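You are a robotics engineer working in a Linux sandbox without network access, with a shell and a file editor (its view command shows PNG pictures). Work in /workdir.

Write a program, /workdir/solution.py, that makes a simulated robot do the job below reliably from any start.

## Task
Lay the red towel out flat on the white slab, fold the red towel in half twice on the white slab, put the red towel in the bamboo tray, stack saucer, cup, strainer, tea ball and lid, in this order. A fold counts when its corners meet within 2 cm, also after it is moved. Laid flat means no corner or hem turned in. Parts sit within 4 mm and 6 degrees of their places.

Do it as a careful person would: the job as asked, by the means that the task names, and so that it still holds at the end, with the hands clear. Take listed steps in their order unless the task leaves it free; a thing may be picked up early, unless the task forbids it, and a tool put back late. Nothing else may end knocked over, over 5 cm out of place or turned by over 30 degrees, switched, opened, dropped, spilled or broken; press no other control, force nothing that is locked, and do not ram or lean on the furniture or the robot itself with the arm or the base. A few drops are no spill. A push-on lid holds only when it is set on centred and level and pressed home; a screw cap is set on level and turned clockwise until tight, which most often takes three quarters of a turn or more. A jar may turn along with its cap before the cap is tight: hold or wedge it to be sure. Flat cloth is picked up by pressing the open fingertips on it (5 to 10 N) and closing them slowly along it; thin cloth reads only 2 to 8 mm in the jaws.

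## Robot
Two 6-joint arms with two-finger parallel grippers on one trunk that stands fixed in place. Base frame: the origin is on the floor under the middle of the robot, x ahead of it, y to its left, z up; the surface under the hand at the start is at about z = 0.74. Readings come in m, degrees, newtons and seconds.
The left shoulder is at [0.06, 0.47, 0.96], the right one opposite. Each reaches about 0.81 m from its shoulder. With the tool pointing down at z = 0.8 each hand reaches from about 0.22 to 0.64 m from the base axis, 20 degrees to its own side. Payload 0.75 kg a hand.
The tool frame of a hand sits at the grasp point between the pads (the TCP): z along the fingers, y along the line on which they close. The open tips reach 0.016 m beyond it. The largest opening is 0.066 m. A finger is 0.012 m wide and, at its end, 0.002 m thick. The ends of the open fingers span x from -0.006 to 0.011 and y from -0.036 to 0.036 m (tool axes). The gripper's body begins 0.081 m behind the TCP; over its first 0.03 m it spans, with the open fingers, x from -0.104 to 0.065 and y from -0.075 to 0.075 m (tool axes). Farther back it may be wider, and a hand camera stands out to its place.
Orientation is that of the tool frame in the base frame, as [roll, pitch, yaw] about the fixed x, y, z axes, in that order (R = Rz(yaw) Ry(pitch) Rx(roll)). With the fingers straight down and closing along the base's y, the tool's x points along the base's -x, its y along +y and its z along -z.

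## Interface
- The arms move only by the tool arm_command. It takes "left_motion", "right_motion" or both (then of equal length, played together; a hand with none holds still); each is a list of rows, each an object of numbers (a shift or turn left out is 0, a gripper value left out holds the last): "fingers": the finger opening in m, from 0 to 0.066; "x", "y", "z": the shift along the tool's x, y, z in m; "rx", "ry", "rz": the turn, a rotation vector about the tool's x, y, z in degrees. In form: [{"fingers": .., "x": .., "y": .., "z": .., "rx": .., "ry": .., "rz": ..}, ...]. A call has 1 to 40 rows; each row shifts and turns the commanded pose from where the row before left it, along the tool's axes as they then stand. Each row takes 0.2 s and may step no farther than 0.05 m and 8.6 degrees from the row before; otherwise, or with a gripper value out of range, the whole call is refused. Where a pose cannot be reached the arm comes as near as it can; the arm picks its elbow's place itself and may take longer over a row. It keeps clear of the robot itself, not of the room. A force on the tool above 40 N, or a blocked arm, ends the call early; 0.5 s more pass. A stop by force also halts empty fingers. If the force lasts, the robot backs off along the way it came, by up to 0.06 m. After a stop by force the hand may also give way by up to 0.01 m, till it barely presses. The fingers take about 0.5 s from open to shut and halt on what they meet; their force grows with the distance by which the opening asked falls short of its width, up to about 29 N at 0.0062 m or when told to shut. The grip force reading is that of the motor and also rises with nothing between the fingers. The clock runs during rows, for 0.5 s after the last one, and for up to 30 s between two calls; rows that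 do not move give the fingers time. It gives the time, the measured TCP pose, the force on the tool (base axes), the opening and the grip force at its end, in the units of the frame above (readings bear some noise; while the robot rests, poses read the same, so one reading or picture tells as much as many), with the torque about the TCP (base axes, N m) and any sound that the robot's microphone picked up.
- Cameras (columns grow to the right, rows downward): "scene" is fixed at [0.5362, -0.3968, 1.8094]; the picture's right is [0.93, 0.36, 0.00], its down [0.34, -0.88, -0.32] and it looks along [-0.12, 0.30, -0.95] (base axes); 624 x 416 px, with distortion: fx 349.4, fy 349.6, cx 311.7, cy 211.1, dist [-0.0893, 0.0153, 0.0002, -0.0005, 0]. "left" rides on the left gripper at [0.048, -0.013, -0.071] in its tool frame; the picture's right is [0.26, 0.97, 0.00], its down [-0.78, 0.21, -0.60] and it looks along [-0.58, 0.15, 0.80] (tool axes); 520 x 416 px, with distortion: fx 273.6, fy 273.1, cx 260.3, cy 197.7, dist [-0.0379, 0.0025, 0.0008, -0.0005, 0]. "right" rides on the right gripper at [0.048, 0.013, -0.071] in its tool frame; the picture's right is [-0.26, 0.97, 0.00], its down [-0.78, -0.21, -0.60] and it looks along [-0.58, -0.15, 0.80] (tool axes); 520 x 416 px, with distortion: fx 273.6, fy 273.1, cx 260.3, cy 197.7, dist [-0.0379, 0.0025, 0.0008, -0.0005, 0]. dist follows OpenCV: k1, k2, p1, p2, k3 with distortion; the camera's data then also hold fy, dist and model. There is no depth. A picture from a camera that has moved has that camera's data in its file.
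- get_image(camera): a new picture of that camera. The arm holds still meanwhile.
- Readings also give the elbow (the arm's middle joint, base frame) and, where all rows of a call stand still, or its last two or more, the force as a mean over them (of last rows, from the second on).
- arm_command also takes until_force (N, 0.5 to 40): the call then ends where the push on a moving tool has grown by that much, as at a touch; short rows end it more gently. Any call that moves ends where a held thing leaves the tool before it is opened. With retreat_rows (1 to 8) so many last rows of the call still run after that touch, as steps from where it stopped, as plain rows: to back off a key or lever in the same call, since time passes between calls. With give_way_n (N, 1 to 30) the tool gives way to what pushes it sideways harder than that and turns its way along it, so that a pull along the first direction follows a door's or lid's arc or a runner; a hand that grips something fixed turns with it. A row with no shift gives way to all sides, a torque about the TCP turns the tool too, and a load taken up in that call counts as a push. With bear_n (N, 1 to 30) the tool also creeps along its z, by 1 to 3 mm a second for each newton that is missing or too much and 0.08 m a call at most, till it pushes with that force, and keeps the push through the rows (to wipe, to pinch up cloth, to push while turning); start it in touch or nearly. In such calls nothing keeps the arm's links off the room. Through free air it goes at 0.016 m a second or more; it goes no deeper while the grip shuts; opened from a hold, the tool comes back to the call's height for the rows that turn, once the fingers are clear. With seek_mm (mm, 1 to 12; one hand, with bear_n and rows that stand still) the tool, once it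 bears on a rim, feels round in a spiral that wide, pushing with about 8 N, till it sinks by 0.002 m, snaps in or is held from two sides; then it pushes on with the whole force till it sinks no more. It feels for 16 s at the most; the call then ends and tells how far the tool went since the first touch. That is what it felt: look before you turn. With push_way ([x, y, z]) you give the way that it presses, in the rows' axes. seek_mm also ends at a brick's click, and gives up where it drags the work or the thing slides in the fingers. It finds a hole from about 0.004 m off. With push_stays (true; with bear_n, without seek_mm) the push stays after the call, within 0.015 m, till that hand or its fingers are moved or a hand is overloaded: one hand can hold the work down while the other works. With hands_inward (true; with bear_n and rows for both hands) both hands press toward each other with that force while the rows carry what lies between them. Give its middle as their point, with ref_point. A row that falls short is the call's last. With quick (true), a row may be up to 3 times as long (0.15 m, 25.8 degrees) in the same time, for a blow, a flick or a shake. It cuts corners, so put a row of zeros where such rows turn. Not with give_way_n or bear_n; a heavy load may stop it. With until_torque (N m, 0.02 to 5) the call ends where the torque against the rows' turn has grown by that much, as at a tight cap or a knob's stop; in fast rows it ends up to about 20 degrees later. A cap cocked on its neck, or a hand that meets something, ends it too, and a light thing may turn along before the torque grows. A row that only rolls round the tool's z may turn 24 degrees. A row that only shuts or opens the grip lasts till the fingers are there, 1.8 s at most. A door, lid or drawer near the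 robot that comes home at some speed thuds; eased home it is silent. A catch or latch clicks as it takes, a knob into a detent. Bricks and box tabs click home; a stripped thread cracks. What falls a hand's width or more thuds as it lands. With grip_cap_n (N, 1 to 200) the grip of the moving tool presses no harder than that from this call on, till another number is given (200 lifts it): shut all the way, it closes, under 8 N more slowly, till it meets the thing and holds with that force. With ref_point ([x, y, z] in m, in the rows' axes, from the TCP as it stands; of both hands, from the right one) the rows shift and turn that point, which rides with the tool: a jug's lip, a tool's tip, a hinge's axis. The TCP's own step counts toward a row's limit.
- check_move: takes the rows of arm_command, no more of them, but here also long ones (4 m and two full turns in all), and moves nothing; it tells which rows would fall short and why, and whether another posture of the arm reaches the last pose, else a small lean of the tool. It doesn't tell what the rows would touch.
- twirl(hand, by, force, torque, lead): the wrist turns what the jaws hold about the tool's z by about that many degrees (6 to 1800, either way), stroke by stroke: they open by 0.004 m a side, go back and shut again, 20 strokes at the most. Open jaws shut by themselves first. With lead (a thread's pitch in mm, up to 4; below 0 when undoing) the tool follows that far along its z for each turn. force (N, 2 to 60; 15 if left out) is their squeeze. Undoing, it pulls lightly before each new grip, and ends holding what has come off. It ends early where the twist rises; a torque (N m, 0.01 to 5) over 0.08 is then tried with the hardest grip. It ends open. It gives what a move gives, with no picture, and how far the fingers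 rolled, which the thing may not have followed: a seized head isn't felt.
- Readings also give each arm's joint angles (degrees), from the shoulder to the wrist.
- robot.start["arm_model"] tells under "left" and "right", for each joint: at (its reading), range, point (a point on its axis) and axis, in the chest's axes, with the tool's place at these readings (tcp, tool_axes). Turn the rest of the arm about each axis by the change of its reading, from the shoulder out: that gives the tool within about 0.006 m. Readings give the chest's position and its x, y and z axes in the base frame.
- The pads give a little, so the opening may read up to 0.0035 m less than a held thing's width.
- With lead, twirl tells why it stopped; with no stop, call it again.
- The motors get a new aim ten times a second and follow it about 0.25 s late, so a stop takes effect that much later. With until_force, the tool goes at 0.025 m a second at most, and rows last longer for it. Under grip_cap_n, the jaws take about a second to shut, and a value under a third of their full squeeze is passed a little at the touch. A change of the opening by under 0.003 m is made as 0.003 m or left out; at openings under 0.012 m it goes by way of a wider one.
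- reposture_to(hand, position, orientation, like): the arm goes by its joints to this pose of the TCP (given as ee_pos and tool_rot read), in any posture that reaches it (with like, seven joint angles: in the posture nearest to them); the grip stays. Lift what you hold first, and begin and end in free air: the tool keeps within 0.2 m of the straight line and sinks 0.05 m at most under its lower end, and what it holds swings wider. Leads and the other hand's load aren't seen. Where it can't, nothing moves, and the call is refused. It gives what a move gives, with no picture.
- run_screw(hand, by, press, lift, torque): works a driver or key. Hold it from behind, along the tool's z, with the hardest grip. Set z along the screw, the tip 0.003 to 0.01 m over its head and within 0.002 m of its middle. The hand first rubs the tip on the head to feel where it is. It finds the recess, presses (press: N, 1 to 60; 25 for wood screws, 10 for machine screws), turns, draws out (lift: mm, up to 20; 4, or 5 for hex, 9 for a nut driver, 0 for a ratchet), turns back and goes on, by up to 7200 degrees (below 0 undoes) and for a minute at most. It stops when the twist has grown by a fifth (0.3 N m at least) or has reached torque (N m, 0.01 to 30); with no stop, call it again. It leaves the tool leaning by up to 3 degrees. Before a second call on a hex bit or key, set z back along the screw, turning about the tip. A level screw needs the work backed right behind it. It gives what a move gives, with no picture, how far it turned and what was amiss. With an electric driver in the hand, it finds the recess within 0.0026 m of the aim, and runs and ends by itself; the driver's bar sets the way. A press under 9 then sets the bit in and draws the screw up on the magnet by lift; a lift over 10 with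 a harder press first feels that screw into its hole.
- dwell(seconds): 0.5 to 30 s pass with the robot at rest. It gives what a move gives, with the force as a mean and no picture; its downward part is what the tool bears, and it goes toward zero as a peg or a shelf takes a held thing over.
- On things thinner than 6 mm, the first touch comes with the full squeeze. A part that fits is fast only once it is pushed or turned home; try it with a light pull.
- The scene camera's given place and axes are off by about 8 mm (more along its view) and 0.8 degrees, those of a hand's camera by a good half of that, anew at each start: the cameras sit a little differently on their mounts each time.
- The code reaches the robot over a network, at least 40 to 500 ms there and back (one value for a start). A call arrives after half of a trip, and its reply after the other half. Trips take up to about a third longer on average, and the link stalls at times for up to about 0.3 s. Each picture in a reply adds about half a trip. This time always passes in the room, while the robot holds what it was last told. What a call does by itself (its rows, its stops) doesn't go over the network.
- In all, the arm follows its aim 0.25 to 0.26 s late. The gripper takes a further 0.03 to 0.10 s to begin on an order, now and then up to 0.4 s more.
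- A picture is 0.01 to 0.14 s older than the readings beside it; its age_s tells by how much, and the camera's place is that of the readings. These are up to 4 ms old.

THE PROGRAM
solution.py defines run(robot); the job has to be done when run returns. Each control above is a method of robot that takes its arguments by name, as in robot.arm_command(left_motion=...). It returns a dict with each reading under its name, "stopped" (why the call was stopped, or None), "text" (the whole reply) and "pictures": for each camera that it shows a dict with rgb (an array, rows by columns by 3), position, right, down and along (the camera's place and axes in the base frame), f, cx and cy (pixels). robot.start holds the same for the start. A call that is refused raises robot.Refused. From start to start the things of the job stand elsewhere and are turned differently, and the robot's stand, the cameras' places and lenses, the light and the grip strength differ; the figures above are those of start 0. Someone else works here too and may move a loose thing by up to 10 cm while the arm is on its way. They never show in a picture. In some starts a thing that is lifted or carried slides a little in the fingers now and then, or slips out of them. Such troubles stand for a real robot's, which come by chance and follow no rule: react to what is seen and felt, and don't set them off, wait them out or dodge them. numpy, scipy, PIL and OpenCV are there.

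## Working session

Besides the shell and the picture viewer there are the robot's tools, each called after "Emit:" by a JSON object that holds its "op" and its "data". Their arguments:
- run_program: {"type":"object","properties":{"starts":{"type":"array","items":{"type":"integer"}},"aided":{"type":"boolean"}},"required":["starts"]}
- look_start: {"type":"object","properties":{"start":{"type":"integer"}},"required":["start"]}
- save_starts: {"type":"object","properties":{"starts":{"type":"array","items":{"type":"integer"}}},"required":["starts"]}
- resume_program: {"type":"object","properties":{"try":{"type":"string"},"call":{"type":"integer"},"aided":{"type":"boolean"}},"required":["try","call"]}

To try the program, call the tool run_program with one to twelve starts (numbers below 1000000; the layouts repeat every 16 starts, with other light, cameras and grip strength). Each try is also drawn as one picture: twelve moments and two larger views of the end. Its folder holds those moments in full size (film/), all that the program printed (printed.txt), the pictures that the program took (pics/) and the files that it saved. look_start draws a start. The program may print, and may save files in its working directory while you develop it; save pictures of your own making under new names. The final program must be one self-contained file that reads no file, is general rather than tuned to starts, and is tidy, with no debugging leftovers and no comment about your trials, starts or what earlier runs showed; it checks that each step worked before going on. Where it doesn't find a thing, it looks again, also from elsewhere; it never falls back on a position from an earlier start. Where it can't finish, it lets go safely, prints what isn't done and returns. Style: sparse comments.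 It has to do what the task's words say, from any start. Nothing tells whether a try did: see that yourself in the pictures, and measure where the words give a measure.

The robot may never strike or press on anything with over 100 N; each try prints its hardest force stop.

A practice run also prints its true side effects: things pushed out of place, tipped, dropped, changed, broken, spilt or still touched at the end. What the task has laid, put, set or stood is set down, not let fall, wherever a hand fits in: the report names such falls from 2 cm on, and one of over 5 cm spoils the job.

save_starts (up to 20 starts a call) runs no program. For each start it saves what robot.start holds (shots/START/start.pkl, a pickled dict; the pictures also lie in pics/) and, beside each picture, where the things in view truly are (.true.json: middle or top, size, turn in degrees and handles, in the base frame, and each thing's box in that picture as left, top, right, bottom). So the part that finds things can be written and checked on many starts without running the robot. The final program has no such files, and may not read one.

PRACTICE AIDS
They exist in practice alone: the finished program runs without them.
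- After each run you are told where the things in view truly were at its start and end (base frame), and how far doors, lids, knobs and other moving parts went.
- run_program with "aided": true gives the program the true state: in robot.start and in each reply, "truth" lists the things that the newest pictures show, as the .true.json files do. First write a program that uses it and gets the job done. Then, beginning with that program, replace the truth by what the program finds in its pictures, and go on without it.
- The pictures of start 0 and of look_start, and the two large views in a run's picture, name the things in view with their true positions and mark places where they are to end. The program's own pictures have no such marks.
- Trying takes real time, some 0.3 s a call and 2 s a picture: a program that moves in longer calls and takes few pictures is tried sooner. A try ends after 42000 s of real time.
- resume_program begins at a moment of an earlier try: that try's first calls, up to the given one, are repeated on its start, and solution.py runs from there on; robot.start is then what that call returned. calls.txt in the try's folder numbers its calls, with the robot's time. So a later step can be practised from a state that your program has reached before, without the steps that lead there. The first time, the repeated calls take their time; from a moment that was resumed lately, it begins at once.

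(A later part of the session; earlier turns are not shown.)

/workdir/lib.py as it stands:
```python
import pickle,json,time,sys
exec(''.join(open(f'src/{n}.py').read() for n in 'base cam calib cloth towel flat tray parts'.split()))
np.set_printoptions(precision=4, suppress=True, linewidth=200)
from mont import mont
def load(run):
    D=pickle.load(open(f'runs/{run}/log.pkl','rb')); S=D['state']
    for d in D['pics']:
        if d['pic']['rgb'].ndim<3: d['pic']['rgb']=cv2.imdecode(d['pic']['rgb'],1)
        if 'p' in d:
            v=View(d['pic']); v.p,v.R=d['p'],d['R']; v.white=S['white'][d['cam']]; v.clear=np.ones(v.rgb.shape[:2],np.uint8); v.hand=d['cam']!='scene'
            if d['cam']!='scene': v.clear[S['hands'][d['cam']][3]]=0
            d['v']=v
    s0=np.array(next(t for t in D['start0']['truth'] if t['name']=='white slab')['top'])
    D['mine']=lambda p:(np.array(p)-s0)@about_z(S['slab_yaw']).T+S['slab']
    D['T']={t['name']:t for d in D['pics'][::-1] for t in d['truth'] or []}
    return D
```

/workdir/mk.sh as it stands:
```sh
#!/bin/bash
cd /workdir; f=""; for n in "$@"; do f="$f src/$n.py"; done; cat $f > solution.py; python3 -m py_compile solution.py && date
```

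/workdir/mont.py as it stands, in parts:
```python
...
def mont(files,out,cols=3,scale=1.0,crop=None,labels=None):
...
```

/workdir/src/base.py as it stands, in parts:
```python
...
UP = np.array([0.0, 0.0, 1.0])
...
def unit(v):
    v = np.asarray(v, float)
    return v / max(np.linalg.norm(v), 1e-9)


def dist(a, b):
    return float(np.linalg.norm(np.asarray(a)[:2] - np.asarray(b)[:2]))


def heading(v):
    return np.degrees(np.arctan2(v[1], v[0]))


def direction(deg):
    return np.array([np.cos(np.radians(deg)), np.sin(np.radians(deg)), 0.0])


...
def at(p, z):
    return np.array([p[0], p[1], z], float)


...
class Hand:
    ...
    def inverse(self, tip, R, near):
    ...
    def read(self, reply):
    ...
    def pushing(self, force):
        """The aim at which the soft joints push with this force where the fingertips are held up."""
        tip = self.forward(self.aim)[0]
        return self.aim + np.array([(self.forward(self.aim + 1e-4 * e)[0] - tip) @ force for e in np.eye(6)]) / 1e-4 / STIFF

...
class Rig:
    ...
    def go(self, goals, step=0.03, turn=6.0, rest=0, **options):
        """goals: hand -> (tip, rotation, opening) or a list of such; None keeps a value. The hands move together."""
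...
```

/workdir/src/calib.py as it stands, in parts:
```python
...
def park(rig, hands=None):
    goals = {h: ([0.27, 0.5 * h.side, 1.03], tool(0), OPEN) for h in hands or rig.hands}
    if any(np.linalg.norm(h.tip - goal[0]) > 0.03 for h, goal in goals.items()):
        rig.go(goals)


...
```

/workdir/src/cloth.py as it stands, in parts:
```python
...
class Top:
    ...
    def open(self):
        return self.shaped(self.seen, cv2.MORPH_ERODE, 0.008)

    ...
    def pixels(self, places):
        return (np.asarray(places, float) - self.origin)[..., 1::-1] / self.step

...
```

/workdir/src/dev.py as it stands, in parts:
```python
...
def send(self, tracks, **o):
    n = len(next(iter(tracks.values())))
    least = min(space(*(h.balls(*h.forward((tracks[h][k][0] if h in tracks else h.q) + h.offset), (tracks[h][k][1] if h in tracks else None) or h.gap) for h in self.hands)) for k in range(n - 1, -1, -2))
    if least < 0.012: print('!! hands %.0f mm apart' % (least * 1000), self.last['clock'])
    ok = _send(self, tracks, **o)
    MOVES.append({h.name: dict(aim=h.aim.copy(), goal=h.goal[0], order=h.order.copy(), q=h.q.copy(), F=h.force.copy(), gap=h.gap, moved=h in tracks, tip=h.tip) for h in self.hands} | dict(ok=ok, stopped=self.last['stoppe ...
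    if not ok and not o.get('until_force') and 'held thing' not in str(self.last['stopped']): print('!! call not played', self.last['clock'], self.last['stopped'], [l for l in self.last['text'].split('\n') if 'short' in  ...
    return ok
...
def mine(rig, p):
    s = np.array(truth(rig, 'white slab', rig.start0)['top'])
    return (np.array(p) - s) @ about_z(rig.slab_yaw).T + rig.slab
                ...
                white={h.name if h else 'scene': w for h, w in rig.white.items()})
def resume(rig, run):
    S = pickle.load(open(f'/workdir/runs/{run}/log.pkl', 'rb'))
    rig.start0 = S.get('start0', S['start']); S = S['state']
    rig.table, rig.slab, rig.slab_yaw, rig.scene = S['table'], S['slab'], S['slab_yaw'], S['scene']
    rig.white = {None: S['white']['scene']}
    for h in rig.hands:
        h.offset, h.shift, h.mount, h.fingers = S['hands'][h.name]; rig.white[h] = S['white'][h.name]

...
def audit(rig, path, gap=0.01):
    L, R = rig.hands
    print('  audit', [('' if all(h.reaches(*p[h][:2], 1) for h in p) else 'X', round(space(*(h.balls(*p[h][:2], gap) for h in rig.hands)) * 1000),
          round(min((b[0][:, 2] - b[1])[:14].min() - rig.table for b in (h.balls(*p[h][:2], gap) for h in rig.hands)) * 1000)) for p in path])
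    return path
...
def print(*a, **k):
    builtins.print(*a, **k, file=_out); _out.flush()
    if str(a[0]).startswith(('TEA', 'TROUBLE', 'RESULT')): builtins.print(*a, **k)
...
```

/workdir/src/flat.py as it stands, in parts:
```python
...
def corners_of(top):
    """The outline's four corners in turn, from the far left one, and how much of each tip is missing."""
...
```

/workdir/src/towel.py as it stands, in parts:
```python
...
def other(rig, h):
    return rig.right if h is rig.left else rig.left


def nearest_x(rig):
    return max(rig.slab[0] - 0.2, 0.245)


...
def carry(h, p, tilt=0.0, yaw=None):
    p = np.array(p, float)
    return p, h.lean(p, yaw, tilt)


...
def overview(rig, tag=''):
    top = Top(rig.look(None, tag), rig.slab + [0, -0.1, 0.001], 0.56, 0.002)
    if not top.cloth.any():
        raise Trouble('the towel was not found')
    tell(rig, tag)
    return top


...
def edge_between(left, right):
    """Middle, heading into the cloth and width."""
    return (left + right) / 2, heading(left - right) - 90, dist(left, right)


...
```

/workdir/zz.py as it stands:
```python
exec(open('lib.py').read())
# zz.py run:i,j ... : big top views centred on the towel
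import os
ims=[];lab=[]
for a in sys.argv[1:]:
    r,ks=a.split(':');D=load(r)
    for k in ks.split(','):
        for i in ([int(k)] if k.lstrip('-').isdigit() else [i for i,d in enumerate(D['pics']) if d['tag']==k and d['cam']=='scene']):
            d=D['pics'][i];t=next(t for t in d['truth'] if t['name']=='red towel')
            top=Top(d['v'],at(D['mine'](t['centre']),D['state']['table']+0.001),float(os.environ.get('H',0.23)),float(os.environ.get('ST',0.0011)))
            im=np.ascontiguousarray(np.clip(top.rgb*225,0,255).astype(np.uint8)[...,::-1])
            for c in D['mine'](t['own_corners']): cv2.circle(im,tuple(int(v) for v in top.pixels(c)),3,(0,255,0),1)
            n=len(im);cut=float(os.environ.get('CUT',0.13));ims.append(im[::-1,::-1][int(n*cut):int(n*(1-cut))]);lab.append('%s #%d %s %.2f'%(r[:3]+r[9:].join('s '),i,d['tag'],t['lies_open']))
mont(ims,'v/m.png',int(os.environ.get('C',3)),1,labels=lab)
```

Emit:
{"op": "run_program", "data": {"starts": [0,2,6,8,10,12], "aided": true}}

```text
start 0: the program ran to its end; ended at 595 s after 278 calls; force stops 0; side effects: towel tray was pushed out of place; picture: runs/081_start0/film.png
truly, at the start (base frame, m): red towel middle [0.526, 0.111, 0.76], its own corners [[0.582, 0.207, 0.742], [0.473, 0.121, 0.741], [0.503, -0.007, 0.741], [0.597, 0.148, 0.744]], 25% lying open; white slab top [0.448, -0.02, 0.74], turned -90.0 degrees; towel tray top [0.464, -0.36, 0.746], turned -104.0 degrees; green saucer middle [0.318, 0.258, 0.757], turned -25.0 degrees; green tea cup middle [0.421, 0.372, 0.783], turned -90.0 degrees; tea strainer middle [0.634, 0.316, 0.761], turned 72.0 degrees; pressed tea ball middle [0.535, 0.277, 0.762], turned -91.0 degrees; green cup lid middle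 [0.309, 0.372, 0.766], turned 86.0 degrees; tea board middle [0.423, 0.325, 0.747], turned -90.0 degrees
truly, at the end (base frame, m): red towel middle [0.394, -0.083, 0.743], its own corners [[0.536, -0.275, 0.741], [0.483, 0.108, 0.741], [0.267, 0.105, 0.749], [0.266, -0.265, 0.745]], 88% lying open; white slab top [0.448, -0.02, 0.74], turned -90.0 degrees; towel tray top [0.425, -0.448, 0.746], turned -90.0 degrees; green saucer middle [0.318, 0.258, 0.757], turned -25.0 degrees; green tea cup middle [0.421, 0.372, 0.783], turned -90.0 degrees; tea strainer middle [0.634, 0.316, 0.761], turned 72.0 degrees; pressed tea ball middle [0.535, 0.277, 0.762], turned -91.0 degrees; green cup lid middle [0.309, 0.372, 0.766], turned 86.0 degrees; bamboo tray middle [0.425, -0.448, 0.751], turned -90.0 degrees; tea board middle [0.423, 0.325, 0.747], turned -90.0 degrees
RESULT flat 0.88 0.763 594.3

start 2: the program ran to its end; ended at 350 s after 183 calls; force stops 0; side effects: towel tray was pushed out of place; picture: runs/081_start2/film.png
truly, at the start (base frame, m): red towel middle [0.595, 0.174, 0.762], its own corners [[0.614, 0.284, 0.742], [0.545, 0.157, 0.741], [0.584, 0.044, 0.741], [0.68, 0.236, 0.741]], 23% lying open; white slab top [0.448, 0.03, 0.74], turned -90.0 degrees; towel tray top [0.466, -0.365, 0.746], turned -78.0 degrees; green saucer middle [0.314, 0.348, 0.757], turned -168.0 degrees; green tea cup middle [0.676, 0.348, 0.773], turned 108.0 degrees; tea strainer middle [0.435, 0.305, 0.771], turned 163.0 degrees; pressed tea ball middle [0.535, 0.327, 0.762], turned -91.0 degrees; green cup lid middle [0.483, 0.446, 0.766], turned 3.0 degrees; tea board middle [0.423, 0.375, 0.747], turned -90.0 degrees; bamboo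 tray middle [0.466, -0.365, 0.751], turned -78.0 degrees
truly, at the end (base frame, m): red towel middle [0.373, 0.007, 0.743], its own corners [[0.48, -0.199, 0.742], [0.511, 0.193, 0.746], [0.314, 0.201, 0.748], [0.341, -0.15, 0.747]], 81% lying open; white slab top [0.448, 0.03, 0.74], turned -90.0 degrees; towel tray top [0.431, -0.446, 0.746], turned -90.0 degrees; green saucer middle [0.314, 0.348, 0.757], turned -168.0 degrees; green tea cup middle [0.676, 0.348, 0.773], turned 108.0 degrees; tea strainer middle [0.435, 0.305, 0.771], turned 163.0 degrees; pressed tea ball middle [0.535, 0.327, 0.762], turned -91.0 degrees; green cup lid middle [0.483, 0.446, 0.766], turned 3.0 degrees; bamboo tray middle [0.431, -0.446, 0.751], turned -90.0 degrees; tea board middle [0.423, 0.375, 0.747], turned -90.0 degrees
RESULT flat 0.81 0.77 349.8

start 6: the program ran to its end; ended at 708 s after 291 calls; force stops 0; side effects: none; picture: runs/081_start6/film.png
truly, at the start (base frame, m): red towel middle [0.565, 0.076, 0.762], its own corners [[0.61, 0.183, 0.741], [0.508, 0.082, 0.742], [0.561, -0.024, 0.741], [0.677, 0.101, 0.749]], 19% lying open; white slab top [0.498, -0.02, 0.74], turned -90.0 degrees; towel tray top [0.459, -0.415, 0.746], turned -82.0 degrees; green saucer middle [0.325, 0.243, 0.757], turned 113.0 degrees; green tea cup middle [0.451, 0.369, 0.783], turned -90.0 degrees; tea strainer middle [0.469, 0.25, 0.771], turned -160.0 degrees; pressed tea ball middle [0.565, 0.274, 0.762], turned -92.0 degrees; green cup lid middle [0.586, 0.392, 0.766], turned -164.0 degrees; tea board middle [0.453, 0.322, 0.747], turned -90.0 degrees
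truly, at the end (base frame, m): red towel middle [0.409, -0.036, 0.743], its own corners [[0.541, 0.156, 0.741], [0.511, -0.234, 0.742], [0.319, -0.23, 0.741], [0.279, 0.143, 0.75]], 83% lying open; white slab top [0.498, -0.02, 0.74], turned -90.0 degrees; towel tray top [0.478, -0.452, 0.746], turned -90.0 degrees; green saucer middle [0.325, 0.243, 0.757], turned 113.0 degrees; green tea cup middle [0.451, 0.369, 0.783], turned -90.0 degrees; tea strainer middle [0.469, 0.25, 0.771], turned -160.0 degrees; pressed tea ball middle [0.565, 0.274, 0.762], turned -92.0 degrees; green cup lid middle [0.586, 0.392, 0.766], turned -164.0 degrees; bamboo tray middle [0.478, -0.452, 0.751], turned -90.0 degrees; tea board middle [0.453, 0.322, 0.747], turned -90.0 degrees
RESULT flat 0.83 0.766 707.2

start 8: the program ran to its end; ended at 230 s after 116 calls; force stops 0; side effects: towel tray was pushed out of place; tea towel is still touched; picture: runs/081_start8/film.png
truly, at the start (base frame, m): red towel middle [0.578, 0.054, 0.761], its own corners [[0.61, 0.162, 0.741], [0.527, 0.043, 0.741], [0.551, -0.066, 0.741], [0.642, 0.112, 0.741]], 19% lying open; white slab top [0.498, -0.07, 0.74], turned -90.0 degrees; towel tray top [0.457, -0.425, 0.746], turned -86.0 degrees; green saucer middle [0.426, 0.22, 0.757], turned -86.0 degrees; green tea cup middle [0.51, 0.302, 0.783], turned -86.0 degrees; tea strainer middle [0.544, 0.209, 0.771], turned -86.0 degrees; pressed tea ball middle [0.631, 0.216, 0.762], turned -87.0 degrees; green cup lid middle [0.612, 0.305, 0.766], turned -86.0 degrees; tea board middle [0.515, 0.255, 0.747], turned -86.0 degrees
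truly, at the end (base frame, m): red towel middle [0.421, -0.111, 0.745], its own corners [[0.342, 0.119, 0.741], [0.557, -0.195, 0.741], [0.336, -0.334, 0.762], [0.54, -0.03, 0.741]], 55% lying open; white slab top [0.498, -0.07, 0.74], turned -90.0 degrees; towel tray top [0.481, -0.497, 0.746], turned -89.0 degrees; green saucer middle [0.426, 0.22, 0.757], turned -86.0 degrees; green tea cup middle [0.51, 0.302, 0.783], turned -86.0 degrees; tea strainer middle [0.544, 0.209, 0.771], turned -86.0 degrees; pressed tea ball middle [0.631, 0.216, 0.762], turned -87.0 degrees; green cup lid middle [0.612, 0.305, 0.766], turned -86.0 degrees; bamboo tray middle [0.481, -0.497, 0.751], turned -89.0 degrees; tea board middle [0.515, 0.255, 0.747], turned -86.0 degrees
TROUBLE the left hand does not reach [ 0.53 -0.14  0.86]

start 10: the program ran to its end; ended at 321 s after 169 calls; force stops 5, the hardest at 52 N; side effects: towel tray was pushed out of place; picture: runs/081_start10/film.png
truly, at the start (base frame, m): red towel middle [0.554, 0.105, 0.76], its own corners [[0.548, 0.225, 0.74], [0.489, 0.09, 0.741], [0.607, 0.009, 0.741], [0.583, 0.228, 0.741]], 27% lying open; white slab top [0.448, -0.02, 0.74], turned -90.0 degrees; towel tray top [0.421, -0.305, 0.746], turned -81.0 degrees; green saucer middle [0.315, 0.262, 0.758], turned -87.0 degrees; green tea cup middle [0.4, 0.342, 0.783], turned -87.0 degrees; tea strainer middle [0.49, 0.325, 0.772], turned -34.0 degrees; pressed tea ball middle [0.52, 0.254, 0.763], turned -97.0 degrees; green cup lid middle [0.747, 0.298, 0.756], turned -51.0 degrees; tea board middle [0.405, 0.295, 0.748], turned -87.0 degrees; bamboo tray middle [0.421, -0.305, 0.751], turned -81.0 degrees
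truly, at the end (base frame, m): red towel middle [0.345, -0.056, 0.745], its own corners [[0.322, -0.256, 0.757], [0.278, 0.11, 0.742], [0.394, 0.157, 0.758], [0.511, -0.214, 0.745]], 71% lying open; white slab top [0.448, -0.02, 0.74], turned -90.0 degrees; towel tray top [0.43, -0.449, 0.746], turned -89.0 degrees; green saucer middle [0.272, 0.247, 0.757], turned -107.0 degrees; green tea cup middle [0.381, 0.292, 0.783], turned -107.0 degrees; tea strainer middle [0.46, 0.245, 0.771], turned -54.0 degrees; pressed tea ball middle [0.463, 0.169, 0.762], turned -104.0 degrees; green cup lid middle [0.747, 0.298, 0.756], turned -51.0 degrees; bamboo tray middle [0.43, -0.449, 0.751], turned -89.0 degrees; tea board middle [0.369, 0.246, 0.747], turned -107.0 degrees
RESULT flat 0.71 0.772 320.9

start 12: the program ran to its end; ended at 365 s after 166 calls; force stops 0; side effects: towel tray was pushed out of place; picture: runs/081_start12/film.png
truly, at the start (base frame, m): red towel middle [0.618, 0.201, 0.761], its own corners [[0.659, 0.314, 0.742], [0.565, 0.208, 0.742], [0.622, 0.094, 0.741], [0.7, 0.2, 0.741]], 23% lying open; white slab top [0.448, 0.08, 0.74], turned -90.0 degrees; towel tray top [0.447, -0.323, 0.746], turned -94.0 degrees; green saucer middle [0.302, 0.358, 0.757], turned 30.0 degrees; green tea cup middle [0.543, 0.446, 0.783], turned 84.0 degrees; tea strainer middle [0.41, 0.458, 0.771], turned 114.0 degrees; pressed tea ball middle [0.546, 0.358, 0.762], turned -81.0 degrees; green cup lid middle [0.697, 0.316, 0.756], turned -29.0 degrees; tea board middle [0.427, 0.386, 0.747], turned -80.0 degrees; bamboo tray middle [0.447, -0.323, 0.751], turned -94.0 degrees
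truly, at the end (base frame, m): red towel middle [0.379, -0.027, 0.743], its own corners [[0.345, -0.189, 0.745], [0.248, 0.158, 0.751], [0.512, 0.166, 0.744], [0.505, -0.227, 0.742]], 90% lying open; white slab top [0.448, 0.08, 0.74], turned -90.0 degrees; towel tray top [0.423, -0.452, 0.746], turned -90.0 degrees; green saucer middle [0.302, 0.358, 0.757], turned 30.0 degrees; green tea cup middle [0.543, 0.446, 0.783], turned 84.0 degrees; tea strainer middle [0.41, 0.458, 0.771], turned 114.0 degrees; pressed tea ball middle [0.546, 0.358, 0.762], turned -81.0 degrees; green cup lid middle [0.697, 0.316, 0.756], turned -29.0 degrees; bamboo tray middle [0.423, -0.452, 0.751], turned -90.0 degrees; tea board middle [0.427, 0.386, 0.747], turned -80.0 degrees
RESULT flat 0.9 0.762 364.7
```

```bash
cd /workdir; cat > sum.sh <<'EOF'
#!/bin/bash
# sum.sh run : one line per start
for d in $(ls -d /workdir/runs/$1_start* | sort -V); do echo "== ${d##*start}: $(grep -E "  end |taut|SLIP|!!|hangs|pinch|reach|\[state" $d/mine.txt | sed -E 's/array//g; s/\[\[.*\]\] open//; s/ top .*//; s/end \[[^]]*\] T/end/; s/pinch (.)[^t]*t.*tilt ([0-9]+).*gap ([0-9.]+).*/P\1\2 \3/; s/SLIP.*/SLIP/; s/ 0\.00/ ../g; s/T c/c/g' | cut -c1-70 | tr -d "'\n" | tr -s ' ')"; done
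EOF
chmod +x sum.sh; ./sum.sh 081; H=0.23 ST=0.0013 C=4 CUT=0.14 python3 zz.py $(cd runs; for d in 081_start*; do echo $d:laid; done)
```

```text
== 0:  [state t=51] 0.25 end c1 35 Pl0 ..46 hangs 0.240 c1 55 0.186 end c0 3!! hands -15 mm apart 87.9!! hands 2 mm apart 90.8!! hands 11 mm apart 92.0!! hands 9 mm apart 96.0!! hands 9 mm apart 97.8 Pr4 ..24!! hands -1 mm apart 98.8!! hands -1 mm apart 99.7 hangs 0.386 c0 20 0.384 end c2 5 Pl0 ..19 hangs 0.400 c2 23 0.383 end c0 3 Pr0 ..13 hangs 0.382 c0 26 0.401 end c2 23 Pl0 ..42 hangs 0.370 c2 23 0.335 end c0 13 Pr0 ..16 hangs 0.340 c0 23 0.369 end c2 9 Pl0 ..34 hangs 0.362 c2 32 0.363 end c0 1 Pr0 ..21 hangs 0.386 c0 22 0.38 end c2 16 Pl0 ..21 hangs 0.368 c2 33 0.371 end c0 3 Pr0 ..13 hangs 0.370 c0 26 0.38 end c2 22 Pl0 ..19 hangs 0.388 c2 32 0.405 end c0 3 Pr0 ..21 hangs 0.406 c0 20 0.397 end c2 14 Pl0 ..27 taut 0.433 [c2 23, c0 21] end c3 12 Pr0 ..22 taut 0.333 [c2 20, c3 14]
== 2:  [state t=45] 0.23 end c1 26 Pl2 ..52 hangs 0.240 c2 58 0.164 end c3 5!! hands -8 mm apart 83.4!! hands 5 mm apart 85.3!! hands 5 mm apart 86.2!! hands 5 mm apart 87.2!! hands 7 mm apart 88.2 Pr9 ..38!! hands -6 mm apart 95.1!! hands -6 mm apart 95.8 hangs 0.352 c3 28 0.344 end c1 6 Pl0 ..41 hangs 0.318 c1 27 0.34 end c3 18 Pr0 ..43 hangs 0.356 c3 14 0.348 end c1 1 Pl0 ..26 hangs 0.428 c1 10 0.402 end c3 15 Pr0 ..87 taut 0.432 [c1 11, c3 17] end c2 2 Pl1 0.0 end c2 1 Pl0 ..26 taut 0.332 [c2 35, c3 11]!! call not played 338.6 None ["right hand out of reach, approached as!! call not played 339.4 None ["right hand out of reach, approached as!! call not played 343.7 stopped in row 6 (right hand): the arm was bl!! call not played 344.4 stopped in row 1 (right hand): the arm was bl
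== 6:  [state t=62] 0.19 end c0 4 Pl19 ..29 hangs 0.442 c0 12 0.46 end c2 70 Pr0 ..21 taut 0.363 [c0 13, c2 84] hangs 0.436 c0 13 0.46 end c2 75 Pr0 ..23 taut 0.358 [c0 13, c2 95] hangs 0.442 c0 13 0.461 end c2 7 Pr0 ..47 taut 0.405 [c0 13, c2 27] hangs 0.444 c0 13 0.461 end c2 63 Pr0 ..23 taut 0.365 [c0 13, c2 66] hangs 0.426 c0 13 0.46 end c2 16 Pr0 0.0361 end c2 24 Pr0 0.0359 end c2 16 Pr0 ..65 taut 0.364 [c0 14, c2 57] hangs 0.442 c0 12 0.462 end c2 50 Pr0 ..39 taut 0.379 [c0 13, c2 49] hangs 0.432 c0 13 0.456 end c2 7 Pr0 0.0328 end c2 13 Pr0 ..55 taut 0.401 [c0 13, c2 40] hangs 0.448 c0 12 0.464 end c2 54 Pr0 ..57 taut 0.376 [c0 14, c2 71] hangs 0.440 c0 13 0.462 end c2 13 Pr0 ..47 taut 0.422 [c0 14, c2 29] end c3 15 Pl15 ..26 taut 0.324 [c3 27, c2 30]
== 8:  [state t=55] 0.19 end c1 52 Pl17 ..53 hangs 0.292 c0 71 0.299 end c2 1 Pr0 ..22 hangs 0.456 c2 18 0.404 end c0 2 Pl7 ..25 taut 0.432 [c0 18, c2 17] hangs 0.422 c2 17 0.409 end c0 4 Pl0 ..22 taut 0.431 [c0 21, c2 17]TROUBLE the left hand does not reach [ 0.53 -0.14 0.86]
== 10:  [state t=51] 0.27 end c1 75 Pl19 ..37 hangs 0.354 c2 74 0.387 end c3 13 Pr0 0.0 end c3 28 Pr0 ..2 hangs 0.384 c3 40 0.375 end c1 10 Pl0 ..14 hangs 0.402 c1 17 0.43 end c3 9 Pr0 ..14 hangs 0.428 c3 30 0.404 end c1 14 Pl0 ..24 taut 0.428 [c1 23, c3 29] end c0 3 Pr0 ..2 taut 0.313 [c1 23, c0 29]!! call not played 286.3 None ["left hand out of reach, approached as !! call not played 289.2 None ["left hand out of reach, approached as !! call not played 290.8 stopped in row 3 (left hand): the force on th!! call not played 291.8 stopped in row 2 (left hand): the force on th!! hands -46 mm apart 291.8!! call not played 293.8 None [right hand out of reach, approached as!! hands -53 mm apart 293.8!! call not played 294.7 None [right hand out of reach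, approached as!! hands -47 mm apart 294.7!! call not played 295.5 None [right hand out of reach, approached as!! hands -47 mm apart 295.5!! call not played 296.9 None [right hand out of reach, approached as!! hands -35 mm apart 296.9!! hands -54 mm apart 298.5!! call not played 299.6 stopped in row 3 (right hand): the force on t!! hands -45 mm apart 299.6!! call not played 301.0 stopped in row 4 (right hand): the force on t!! hands 10 mm apart 301.0!! call not played 303.6 stopped in row 3 (left hand): the force on th!! hands -3 mm apart 303.6!! call not played 306.1 None ["left hand out of reach, approached as !! call not played 309.4 None ["left hand out of reach, approached as !! call not played 310.3 None ["left hand out of reach, approached as !! call not played 311.6 None ["left hand out of reach, approached as !! call not played 314.3 stopped in row 3 (left hand): the arm was blo!! call not played 315.1 None ["left hand out of reach, approached as !! call not played 316.5 None ["left hand out of reach, approached as 
== 12:  [state t=56] 0.23 end c1 50 Pl3 ..34 hangs 0.240 c1 33 0.217 end c3 1 Pr0 ..19 hangs 0.440 c3 15 0.403 end c1 41 Pl0 ..32 taut 0.401 [c1 20, c3 13] hangs 0.432 c3 15 0.41 end c1 15 Pl0 ..7 taut 0.406 [c1 10, c3 14] hangs 0.428 c3 15 0.406 end c1 4 Pl0 0.0109 taut 0.435 [c1 13, c3 13] end c0 8 Pr0 ..21 taut 0.336 [c1 14, c0 21]
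```

View /workdir/v/m.png

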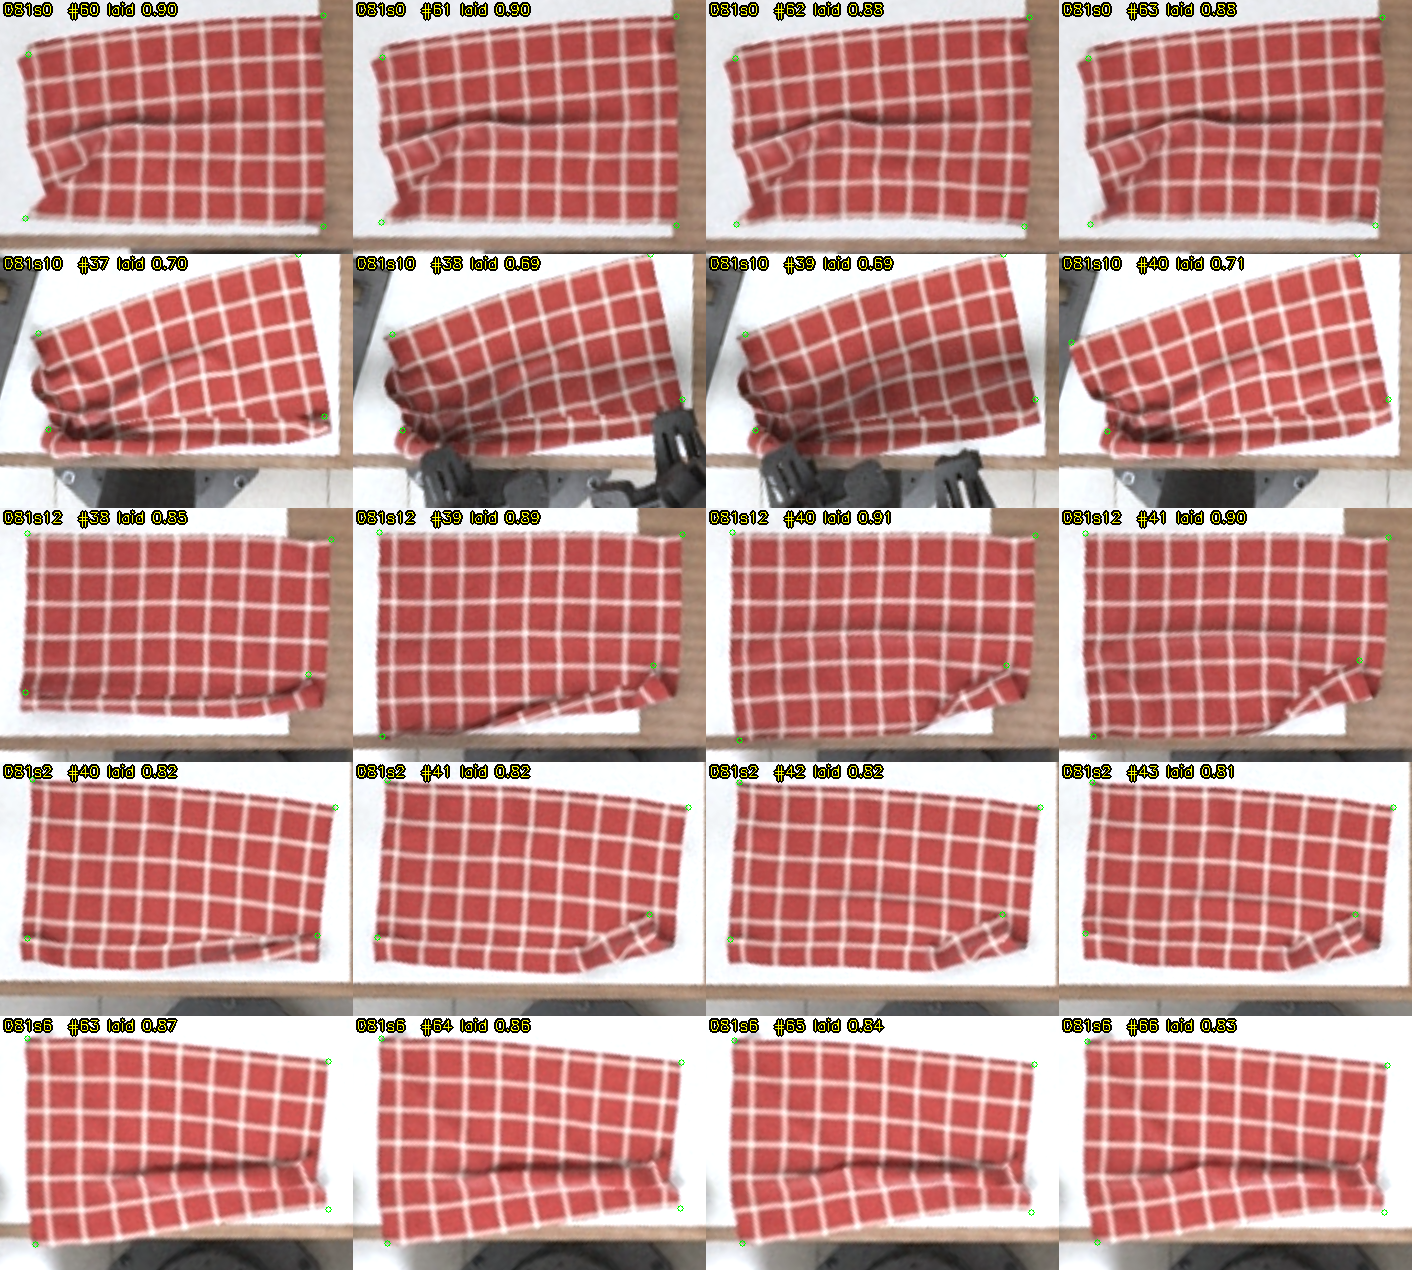

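```bash
cd /workdir && cat > hg.py <<'EOF'
exec(open('lib.py').read())
ims=[];lab=[]
for a in sys.argv[1:]:
    r,n=a.split(':');D=load(r)
    for i,d in [(i,d) for i,d in enumerate(D['pics']) if d['tag']=='hang'][:int(n)]:
        v=d['v'];tip=D['moves'][d['call']-1]['left' if d['cam']=='right' else 'right']['tip']
        down,aside=np.mgrid[0.1:0.5:0.001,-0.09:0.09:0.001]
        px=v.pixels(tip-down[...,None]*UP-aside[...,None]*direction(heading(tip-v.p)+90)).astype(np.float32)
        ims.append(cv2.remap(v.rgb,px,None,cv2.INTER_CUBIC)[...,::-1]);lab.append('%s #%d %s'%(r[9:],i,d['cam'][0]))
mont(ims,'v/m.png',8,1,labels=lab)
EOF
python3 hg.py 081_start0:4 081_start2:3 081_start6:3 081_start8:2 081_start10:2 081_start12:2
```

```text
(no output)
```

View /workdir/v/m.png

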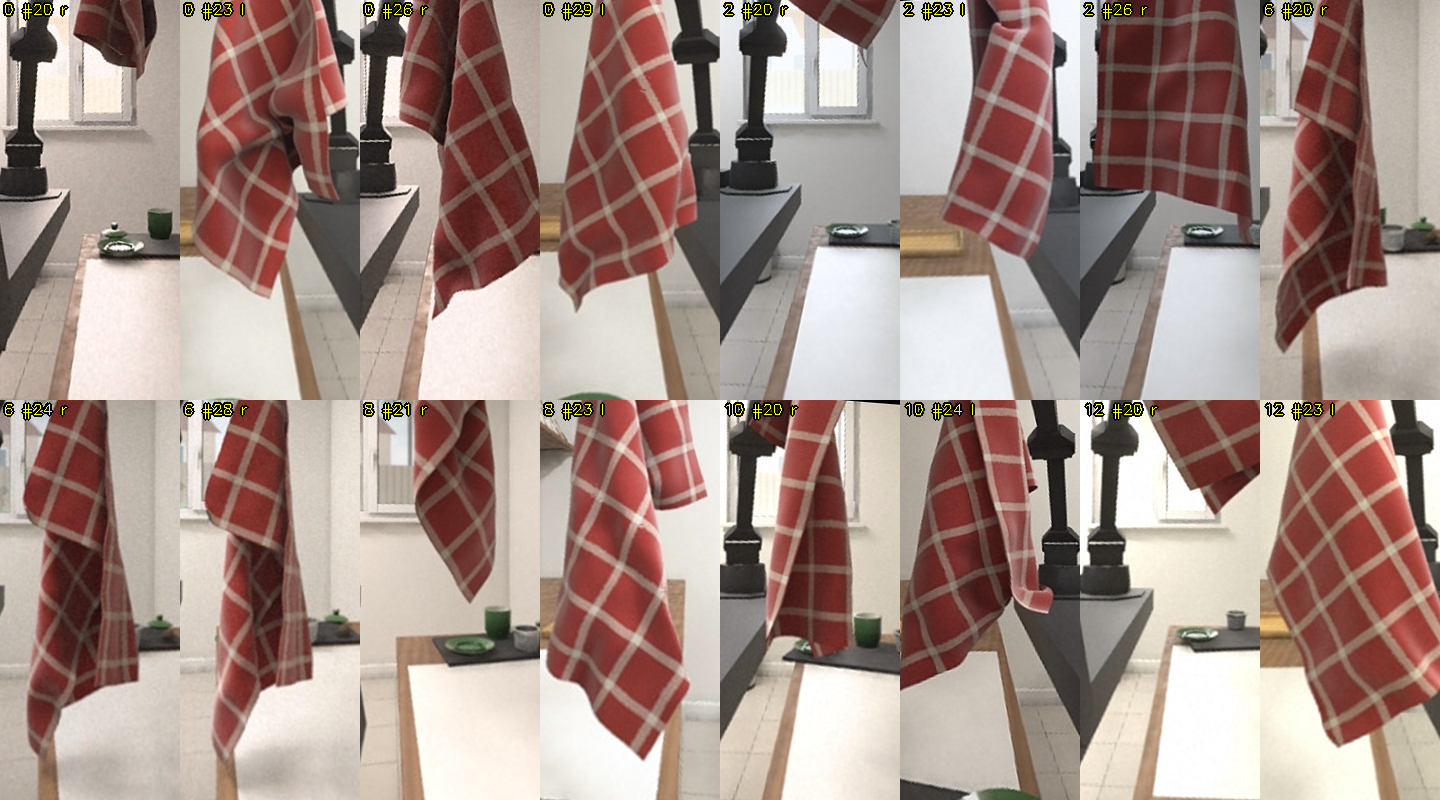

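```bash
cd /workdir; cat > callat.py <<'EOF'
import pickle,sys
# callat.py run:picture ... : the call number before that picture
for a in sys.argv[1:]:
    r,k=a.split(':');D=pickle.load(open(f'runs/{r}/log.pkl','rb'))
    d=D['pics'][int(k)] if k.lstrip('-').isdigit() else next(d for d in D['pics'] if d['tag']==k)
    L=[l.split() for l in open(f'runs/{r}/calls.txt') if l[0].isdigit()]
    print(a,min((l for l in L if l[3]!='get_image'),key=lambda l:abs(float(l[1])-d['clock'])))
EOF
python3 callat.py 081_start{0,2,6,10,12}:laid; cat > src/e44.py <<'EOF'

def touch(rig, h, points, force, tilt=20):
    track = []
    for p in points:
        h.aim = h.inverse(*carry(h, at(p, rig.table), tilt), h.aim + h.offset) - h.offset
        track.append((h.pushing(-force * UP), None))
    return track

def sweep(rig, pin, spot, start, end):
    h = other(rig, pin)
    while dist(start, h.shoulder) > 0.71: start = start + 0.005 * unit(end - start) + [0, 0.002 * h.side, 0]
    while dist(end, h.shoulder) > 0.71: end = end + [0, 0.002 * h.side, 0]
    above = lambda a, z: {pin: (*carry(pin, at(spot, rig.table + z), 20), 0.03), h: (*carry(h, at(a, rig.table + z), 20), 0.03)}
    audit(rig, [above(start, 0), above(end, 0)], 0.03)
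    rig.go(above(start, 0.06)); rig.go(above(start, 0.02))
    rig.send({pin: touch(rig, pin, [spot] * 2, 7), h: touch(rig, h, [start] * 2, 2)}, free=False)
    rig.send({h: touch(rig, h, np.linspace(start, end, int(dist(start, end) / 0.012) + 2), 2)}, free=False)
    print('  swept', (pin.tip - at(spot, rig.table)) * 1000, (h.tip - at(end, rig.table)) * 1000)
    rig.go(above(end, 0.06))

def job(rig):
    L, R = rig.hands
    resume(rig, open('/workdir/from.txt').read().strip())
    points, _ = corners_of(overview(rig, 'laid'))
    middle, yaw, width = edge_between(points[0], points[3])
    for pin, ts in ((L, (0.06, 0.165)), (R, (-0.06, -0.165))):
        for t in ts:
            p = middle + t * direction(yaw + 90); end = p - 0.29 * direction(yaw); end[0] = max(end[0], nearest_x(rig) - 0.005)
            sweep(rig, pin, p - 0.025 * direction(yaw), p - 0.16 * direction(yaw), end)
        park(rig); overview(rig, 'laid')
EOF
python3 - <<'EOF'
s=open('/workdir/src/dev.py').read()
s=s.replace("""def resume(rig, run):
""","""def resume(rig, run):
    if len(run) == 3:
        import glob
        key = lambda st: np.round(st['pictures']['scene']['position'] if 'scene' in st.get('pictures', {}) else rig.robot.get_image(camera='scene')['pictures']['scene']['position'], 4).tolist()
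        me = key({})
        run = next(d.split('/')[-2] for d in glob.glob(f'/workdir/runs/{run}_start*/log.pkl') if key(pickle.load(open(d, 'rb'))['start0']) == me)
""")
open('/workdir/src/dev.py','w').write(s)
EOF
sed -i "s|open('/workdir/from.txt').read().strip()|'081'|" src/e44.py; ./mk.sh base cam calib cloth dev towel flat tray e44
```

```text
081_start0:laid ['251', '539.5', 's', 'arm_command']
081_start2:laid ['156', '297.5', 's', 'arm_command']
081_start6:laid ['264', '645.0', 's', 'arm_command']
081_start10:laid ['142', '281.5', 's', 'arm_command']
081_start12:laid ['139', '307.9', 's', 'arm_command']
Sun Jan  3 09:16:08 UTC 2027
```

Emit:
{"op": "resume_program", "data": {"try": "081_start12", "call": 139, "aided": true}}

```text
start 12: the program ran to its end; ended at 347 s after 19 calls; force stops 0; side effects: towel tray was pushed out of place; picture: runs/082_start12/film.png
truly, at the start (base frame, m): red towel middle [0.618, 0.201, 0.761], its own corners [[0.659, 0.314, 0.742], [0.565, 0.208, 0.742], [0.622, 0.094, 0.741], [0.7, 0.2, 0.741]], 23% lying open; white slab top [0.448, 0.08, 0.74], turned -90.0 degrees; towel tray top [0.447, -0.323, 0.746], turned -94.0 degrees; green saucer middle [0.302, 0.358, 0.757], turned 30.0 degrees; green tea cup middle [0.543, 0.446, 0.783], turned 84.0 degrees; tea strainer middle [0.41, 0.458, 0.771], turned 114.0 degrees; pressed tea ball middle [0.546, 0.358, 0.762], turned -81.0 degrees; green cup lid middle [0.697, 0.316, 0.756], turned -29.0 degrees; tea board middle [0.427, 0.386, 0.747], turned -80.0 degrees; bamboo tray middle [0.447, -0.323, 0.751], turned -94.0 degrees
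truly, at the end (base frame, m): red towel middle [0.335, 0.003, 0.74], its own corners [[0.21, -0.173, 0.694], [0.221, 0.202, 0.75], [0.491, 0.174, 0.745], [0.452, -0.199, 0.742]], 93% lying open; white slab top [0.448, 0.08, 0.74], turned -90.0 degrees; towel tray top [0.423, -0.452, 0.746], turned -90.0 degrees; green saucer middle [0.302, 0.358, 0.757], turned 30.0 degrees; green tea cup middle [0.543, 0.446, 0.783], turned 84.0 degrees; tea strainer middle [0.41, 0.458, 0.771], turned 114.0 degrees; pressed tea ball middle [0.546, 0.358, 0.762], turned -81.0 degrees; green cup lid middle [0.697, 0.316, 0.756], turned -29.0 degrees; bamboo tray middle [0.423, -0.452, 0.751], turned -90.0 degrees
TROUBLE the left hand does not reach [ 0.33 -0.18  0.74]
```

Emit:
{"op": "resume_program", "data": {"try": "081_start0", "call": 251, "aided": true}}

```text
start 0: the simulator could not run this start; take another
```

```bash
cd /workdir; cut -c1-150 runs/082_start12/mine.txt runs/083_start0/mine.txt;  python3 zz.py 082_start12:laid 083_start0:laid
```

```text
  [laid t=308] [[333, -194, 2], [311, 174, 10], [517, 171, 4], [509, -224, 2]] open 0.85 top 0.76
  audit [('', 6, 78), ('', 84, 78)]
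!! hands 6 mm apart 307.9
!! hands 6 mm apart 313.6
!! hands 10 mm apart 314.7
!! call not played 315.9 None ['left hand out of reach, approached as far as the arm can: row 2 (row 2: the arm would meet the other arm; short by 0.0
!! call not played 318.9 None ["right hand out of reach, approached as far as the arm can: row 9 (row 9: the arm would meet the robot's body; short by
  swept [-6.6419 -2.9143  2.9304] [50.9392 -9.0746  3.4552]
!! call not played 320.5 None ["right hand out of reach, approached as far as the arm can: row 1 (row 1: the arm would meet the robot's body; short by
  audit [('', 12, 68), ('', 83, 78)]
!! hands 2 mm apart 320.5
!! hands 7 mm apart 322.3
  swept [-2.8704  1.7282  2.7193] [16.128  -2.7073  3.3911]
  [laid t=335] [[289, -163, 2], [234, 201, 17], [496, 177, 5], [465, -198, 2]] open 0.86 top 0.759
  audit [('', 5, 78), ('', 83, 78)]
!! hands 5 mm apart 334.8
!! hands 5 mm apart 340.5
!! hands 7 mm apart 341.6
!! hands 12 mm apart 342.8
!! call not played 345.3 None ["left hand out of reach, approached as far as the arm can: row 9 (row 9: the arm would meet the robot's body; short by 
  swept [-1.9283 -1.2183  2.6634] [39.5627  5.1376  3.965 ]
TROUBLE the left hand does not reach [ 0.33 -0.18  0.74]
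  [laid t=540] [[539, -276, 1], [488, 108, 1], [275, 112, 12], [264, -275, 10]] open 0.9 top 0.759
  audit [('', 18, 78), ('', 98, 78)]
!! call not played 550.0 None ["right hand out of reach, approached as far as the arm can: row 9 (row 9: the arm would meet the robot's body; short by
  swept [0.4024 1.151  2.9487] [27.5527  0.9212  2.9856]
!! call not played 550.8 None ["right hand out of reach, approached as far as the arm can: row 1 (row 1: the arm would meet the robot's body; short by
  audit [('', 11, 78), ('', 84, 78)]
!! hands 11 mm apart 550.8
!! hands 11 mm apart 552.5
!! hands 12 mm apart 554.7
!! call not played 557.0 None ["right hand out of reach, approached as far as the arm can: row 8 (row 8: the arm would meet the robot's body; short by
  swept [-4.3001  1.028   2.8297] [32.9334 -0.9994  3.2812]
  [laid t=563] [[531, -266, 1], [487, 128, 1], [223, 97, 2], [262, -284, 6]] open 0.97 top 0.752
  audit [('', 10, 63), ('', 95, 75)]
!! hands 0 mm apart 563.1
!! hands 5 mm apart 569.0
!! call not played 571.2 stopped in row 2 (right hand): the force on the tool passed its limit at 40 N (the readings are from after the stop); the com
!! call not played 573.9 None ["left hand out of reach, approached as far as the arm can: row 10 (row 10: the arm would meet the robot's body; short b
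  swept [-5.0211  0.1641  2.3719] [32.8432  5.7088  3.9222]
!! call not played 574.7 None ["left hand out of reach, approached as far as the arm can: row 1 (row 1: the arm would meet the robot's body; short by Traceback (most recent call last):
  File "/workdir/zz.py", line 6, in <module>
    r,ks=a.split(':');D=load(r)
                        ~~~~^^^
  File "<string>", line 6, in load
FileNotFoundError: [Errno 2] No such file or directory: 'runs/083_start0/log.pkl'
```

View /workdir/v/m.png

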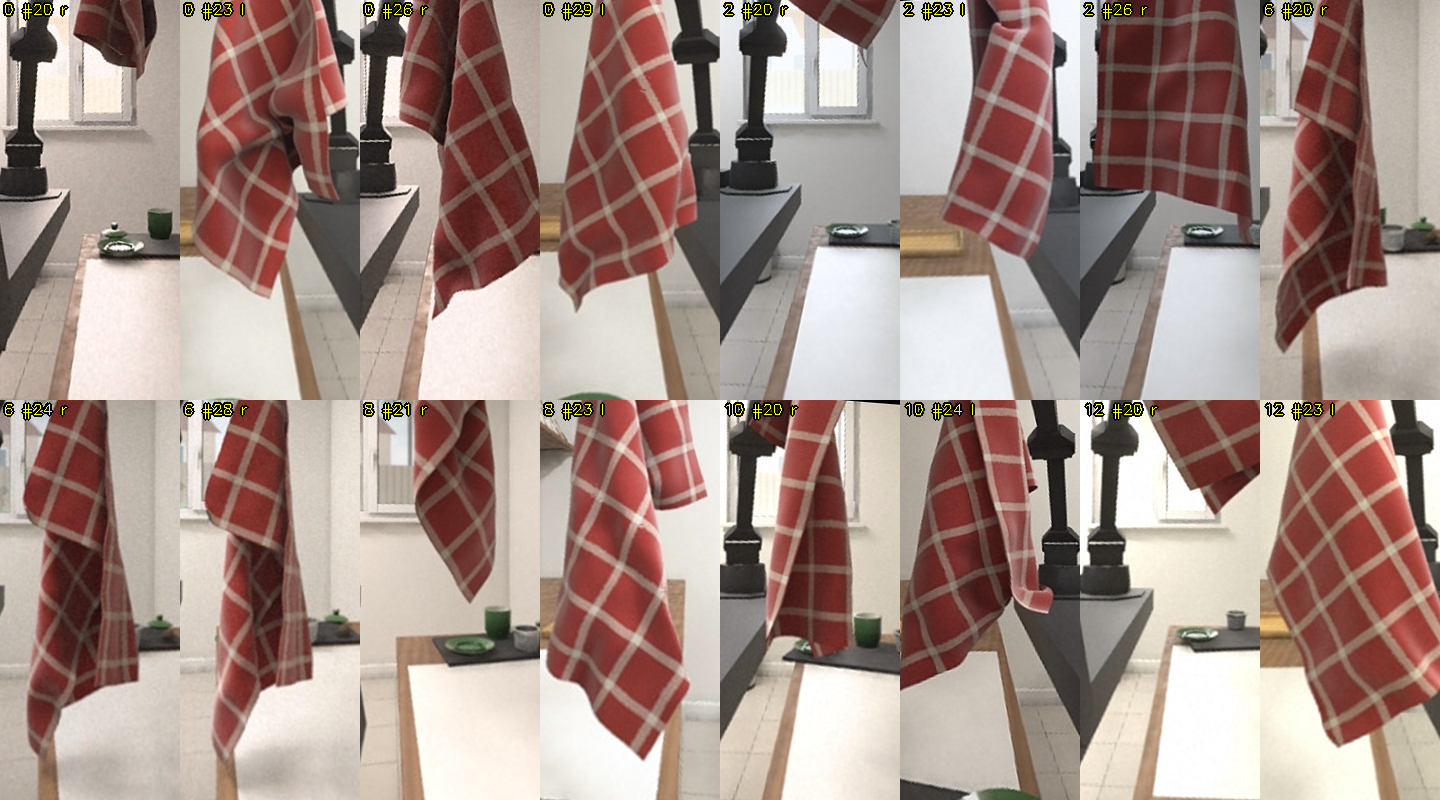

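```bash
cd /workdir; cat >> src/dev.py <<'EOF'
import threading, os
_dog = threading.Timer(float(open('/workdir/dog.txt').read()), lambda: os._exit(3)); _dog.daemon = True; _dog.start()
EOF
echo 2400 > dog.txt; grep -n "while " src/{base,cam,calib,cloth,towel,flat,tray,parts,tea}.py; ls runs/083_start0 runs/083_start0/pics | head -20; python3 - <<'EOF'
import cv2,glob,sys
sys.path.insert(0,'/workdir')
from mont import mont
fs=sorted(glob.glob('/workdir/runs/082_start12/pics/*scene*.png'))[-2:]+sorted(glob.glob('/workdir/runs/083_start0/pics/*scene*.png'))[-2:]
ims=[cv2.resize(cv2.imread(f)[70:290,230:480],None,fx=2,fy=2,interpolation=cv2.INTER_CUBIC) for f in fs]
print(fs, sorted(glob.glob('/workdir/runs/082_start12/film/*'))[-3:])
mont(ims,'/workdir/v/m.png',4,0.8,labels=[f[14:17]+f[-14:] for f in fs])
EOF
```

```text
src/flat.py:145:    """spots: hand -> (point, heading). One fingertip holds the cloth there while the other sweeps away over it."""
runs/083_start0:
mine.txt
pics
printed.txt
solution.py

runs/083_start0/pics:
296_scene.json
296_scene.png
297_scene.json
297_scene.png
309_scene.json
309_scene.png
['/workdir/runs/082_start12/pics/174_scene.png', '/workdir/runs/082_start12/pics/187_scene.png', '/workdir/runs/083_start0/pics/297_scene.png', '/workdir/runs/083_start0/pics/309_scene.png'] ['/workdir/runs/082_start12/film/09_268s.png', '/workdir/runs/082_start12/film/10_309s.png', '/workdir/runs/082_start12/film/11_347s.png']
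```

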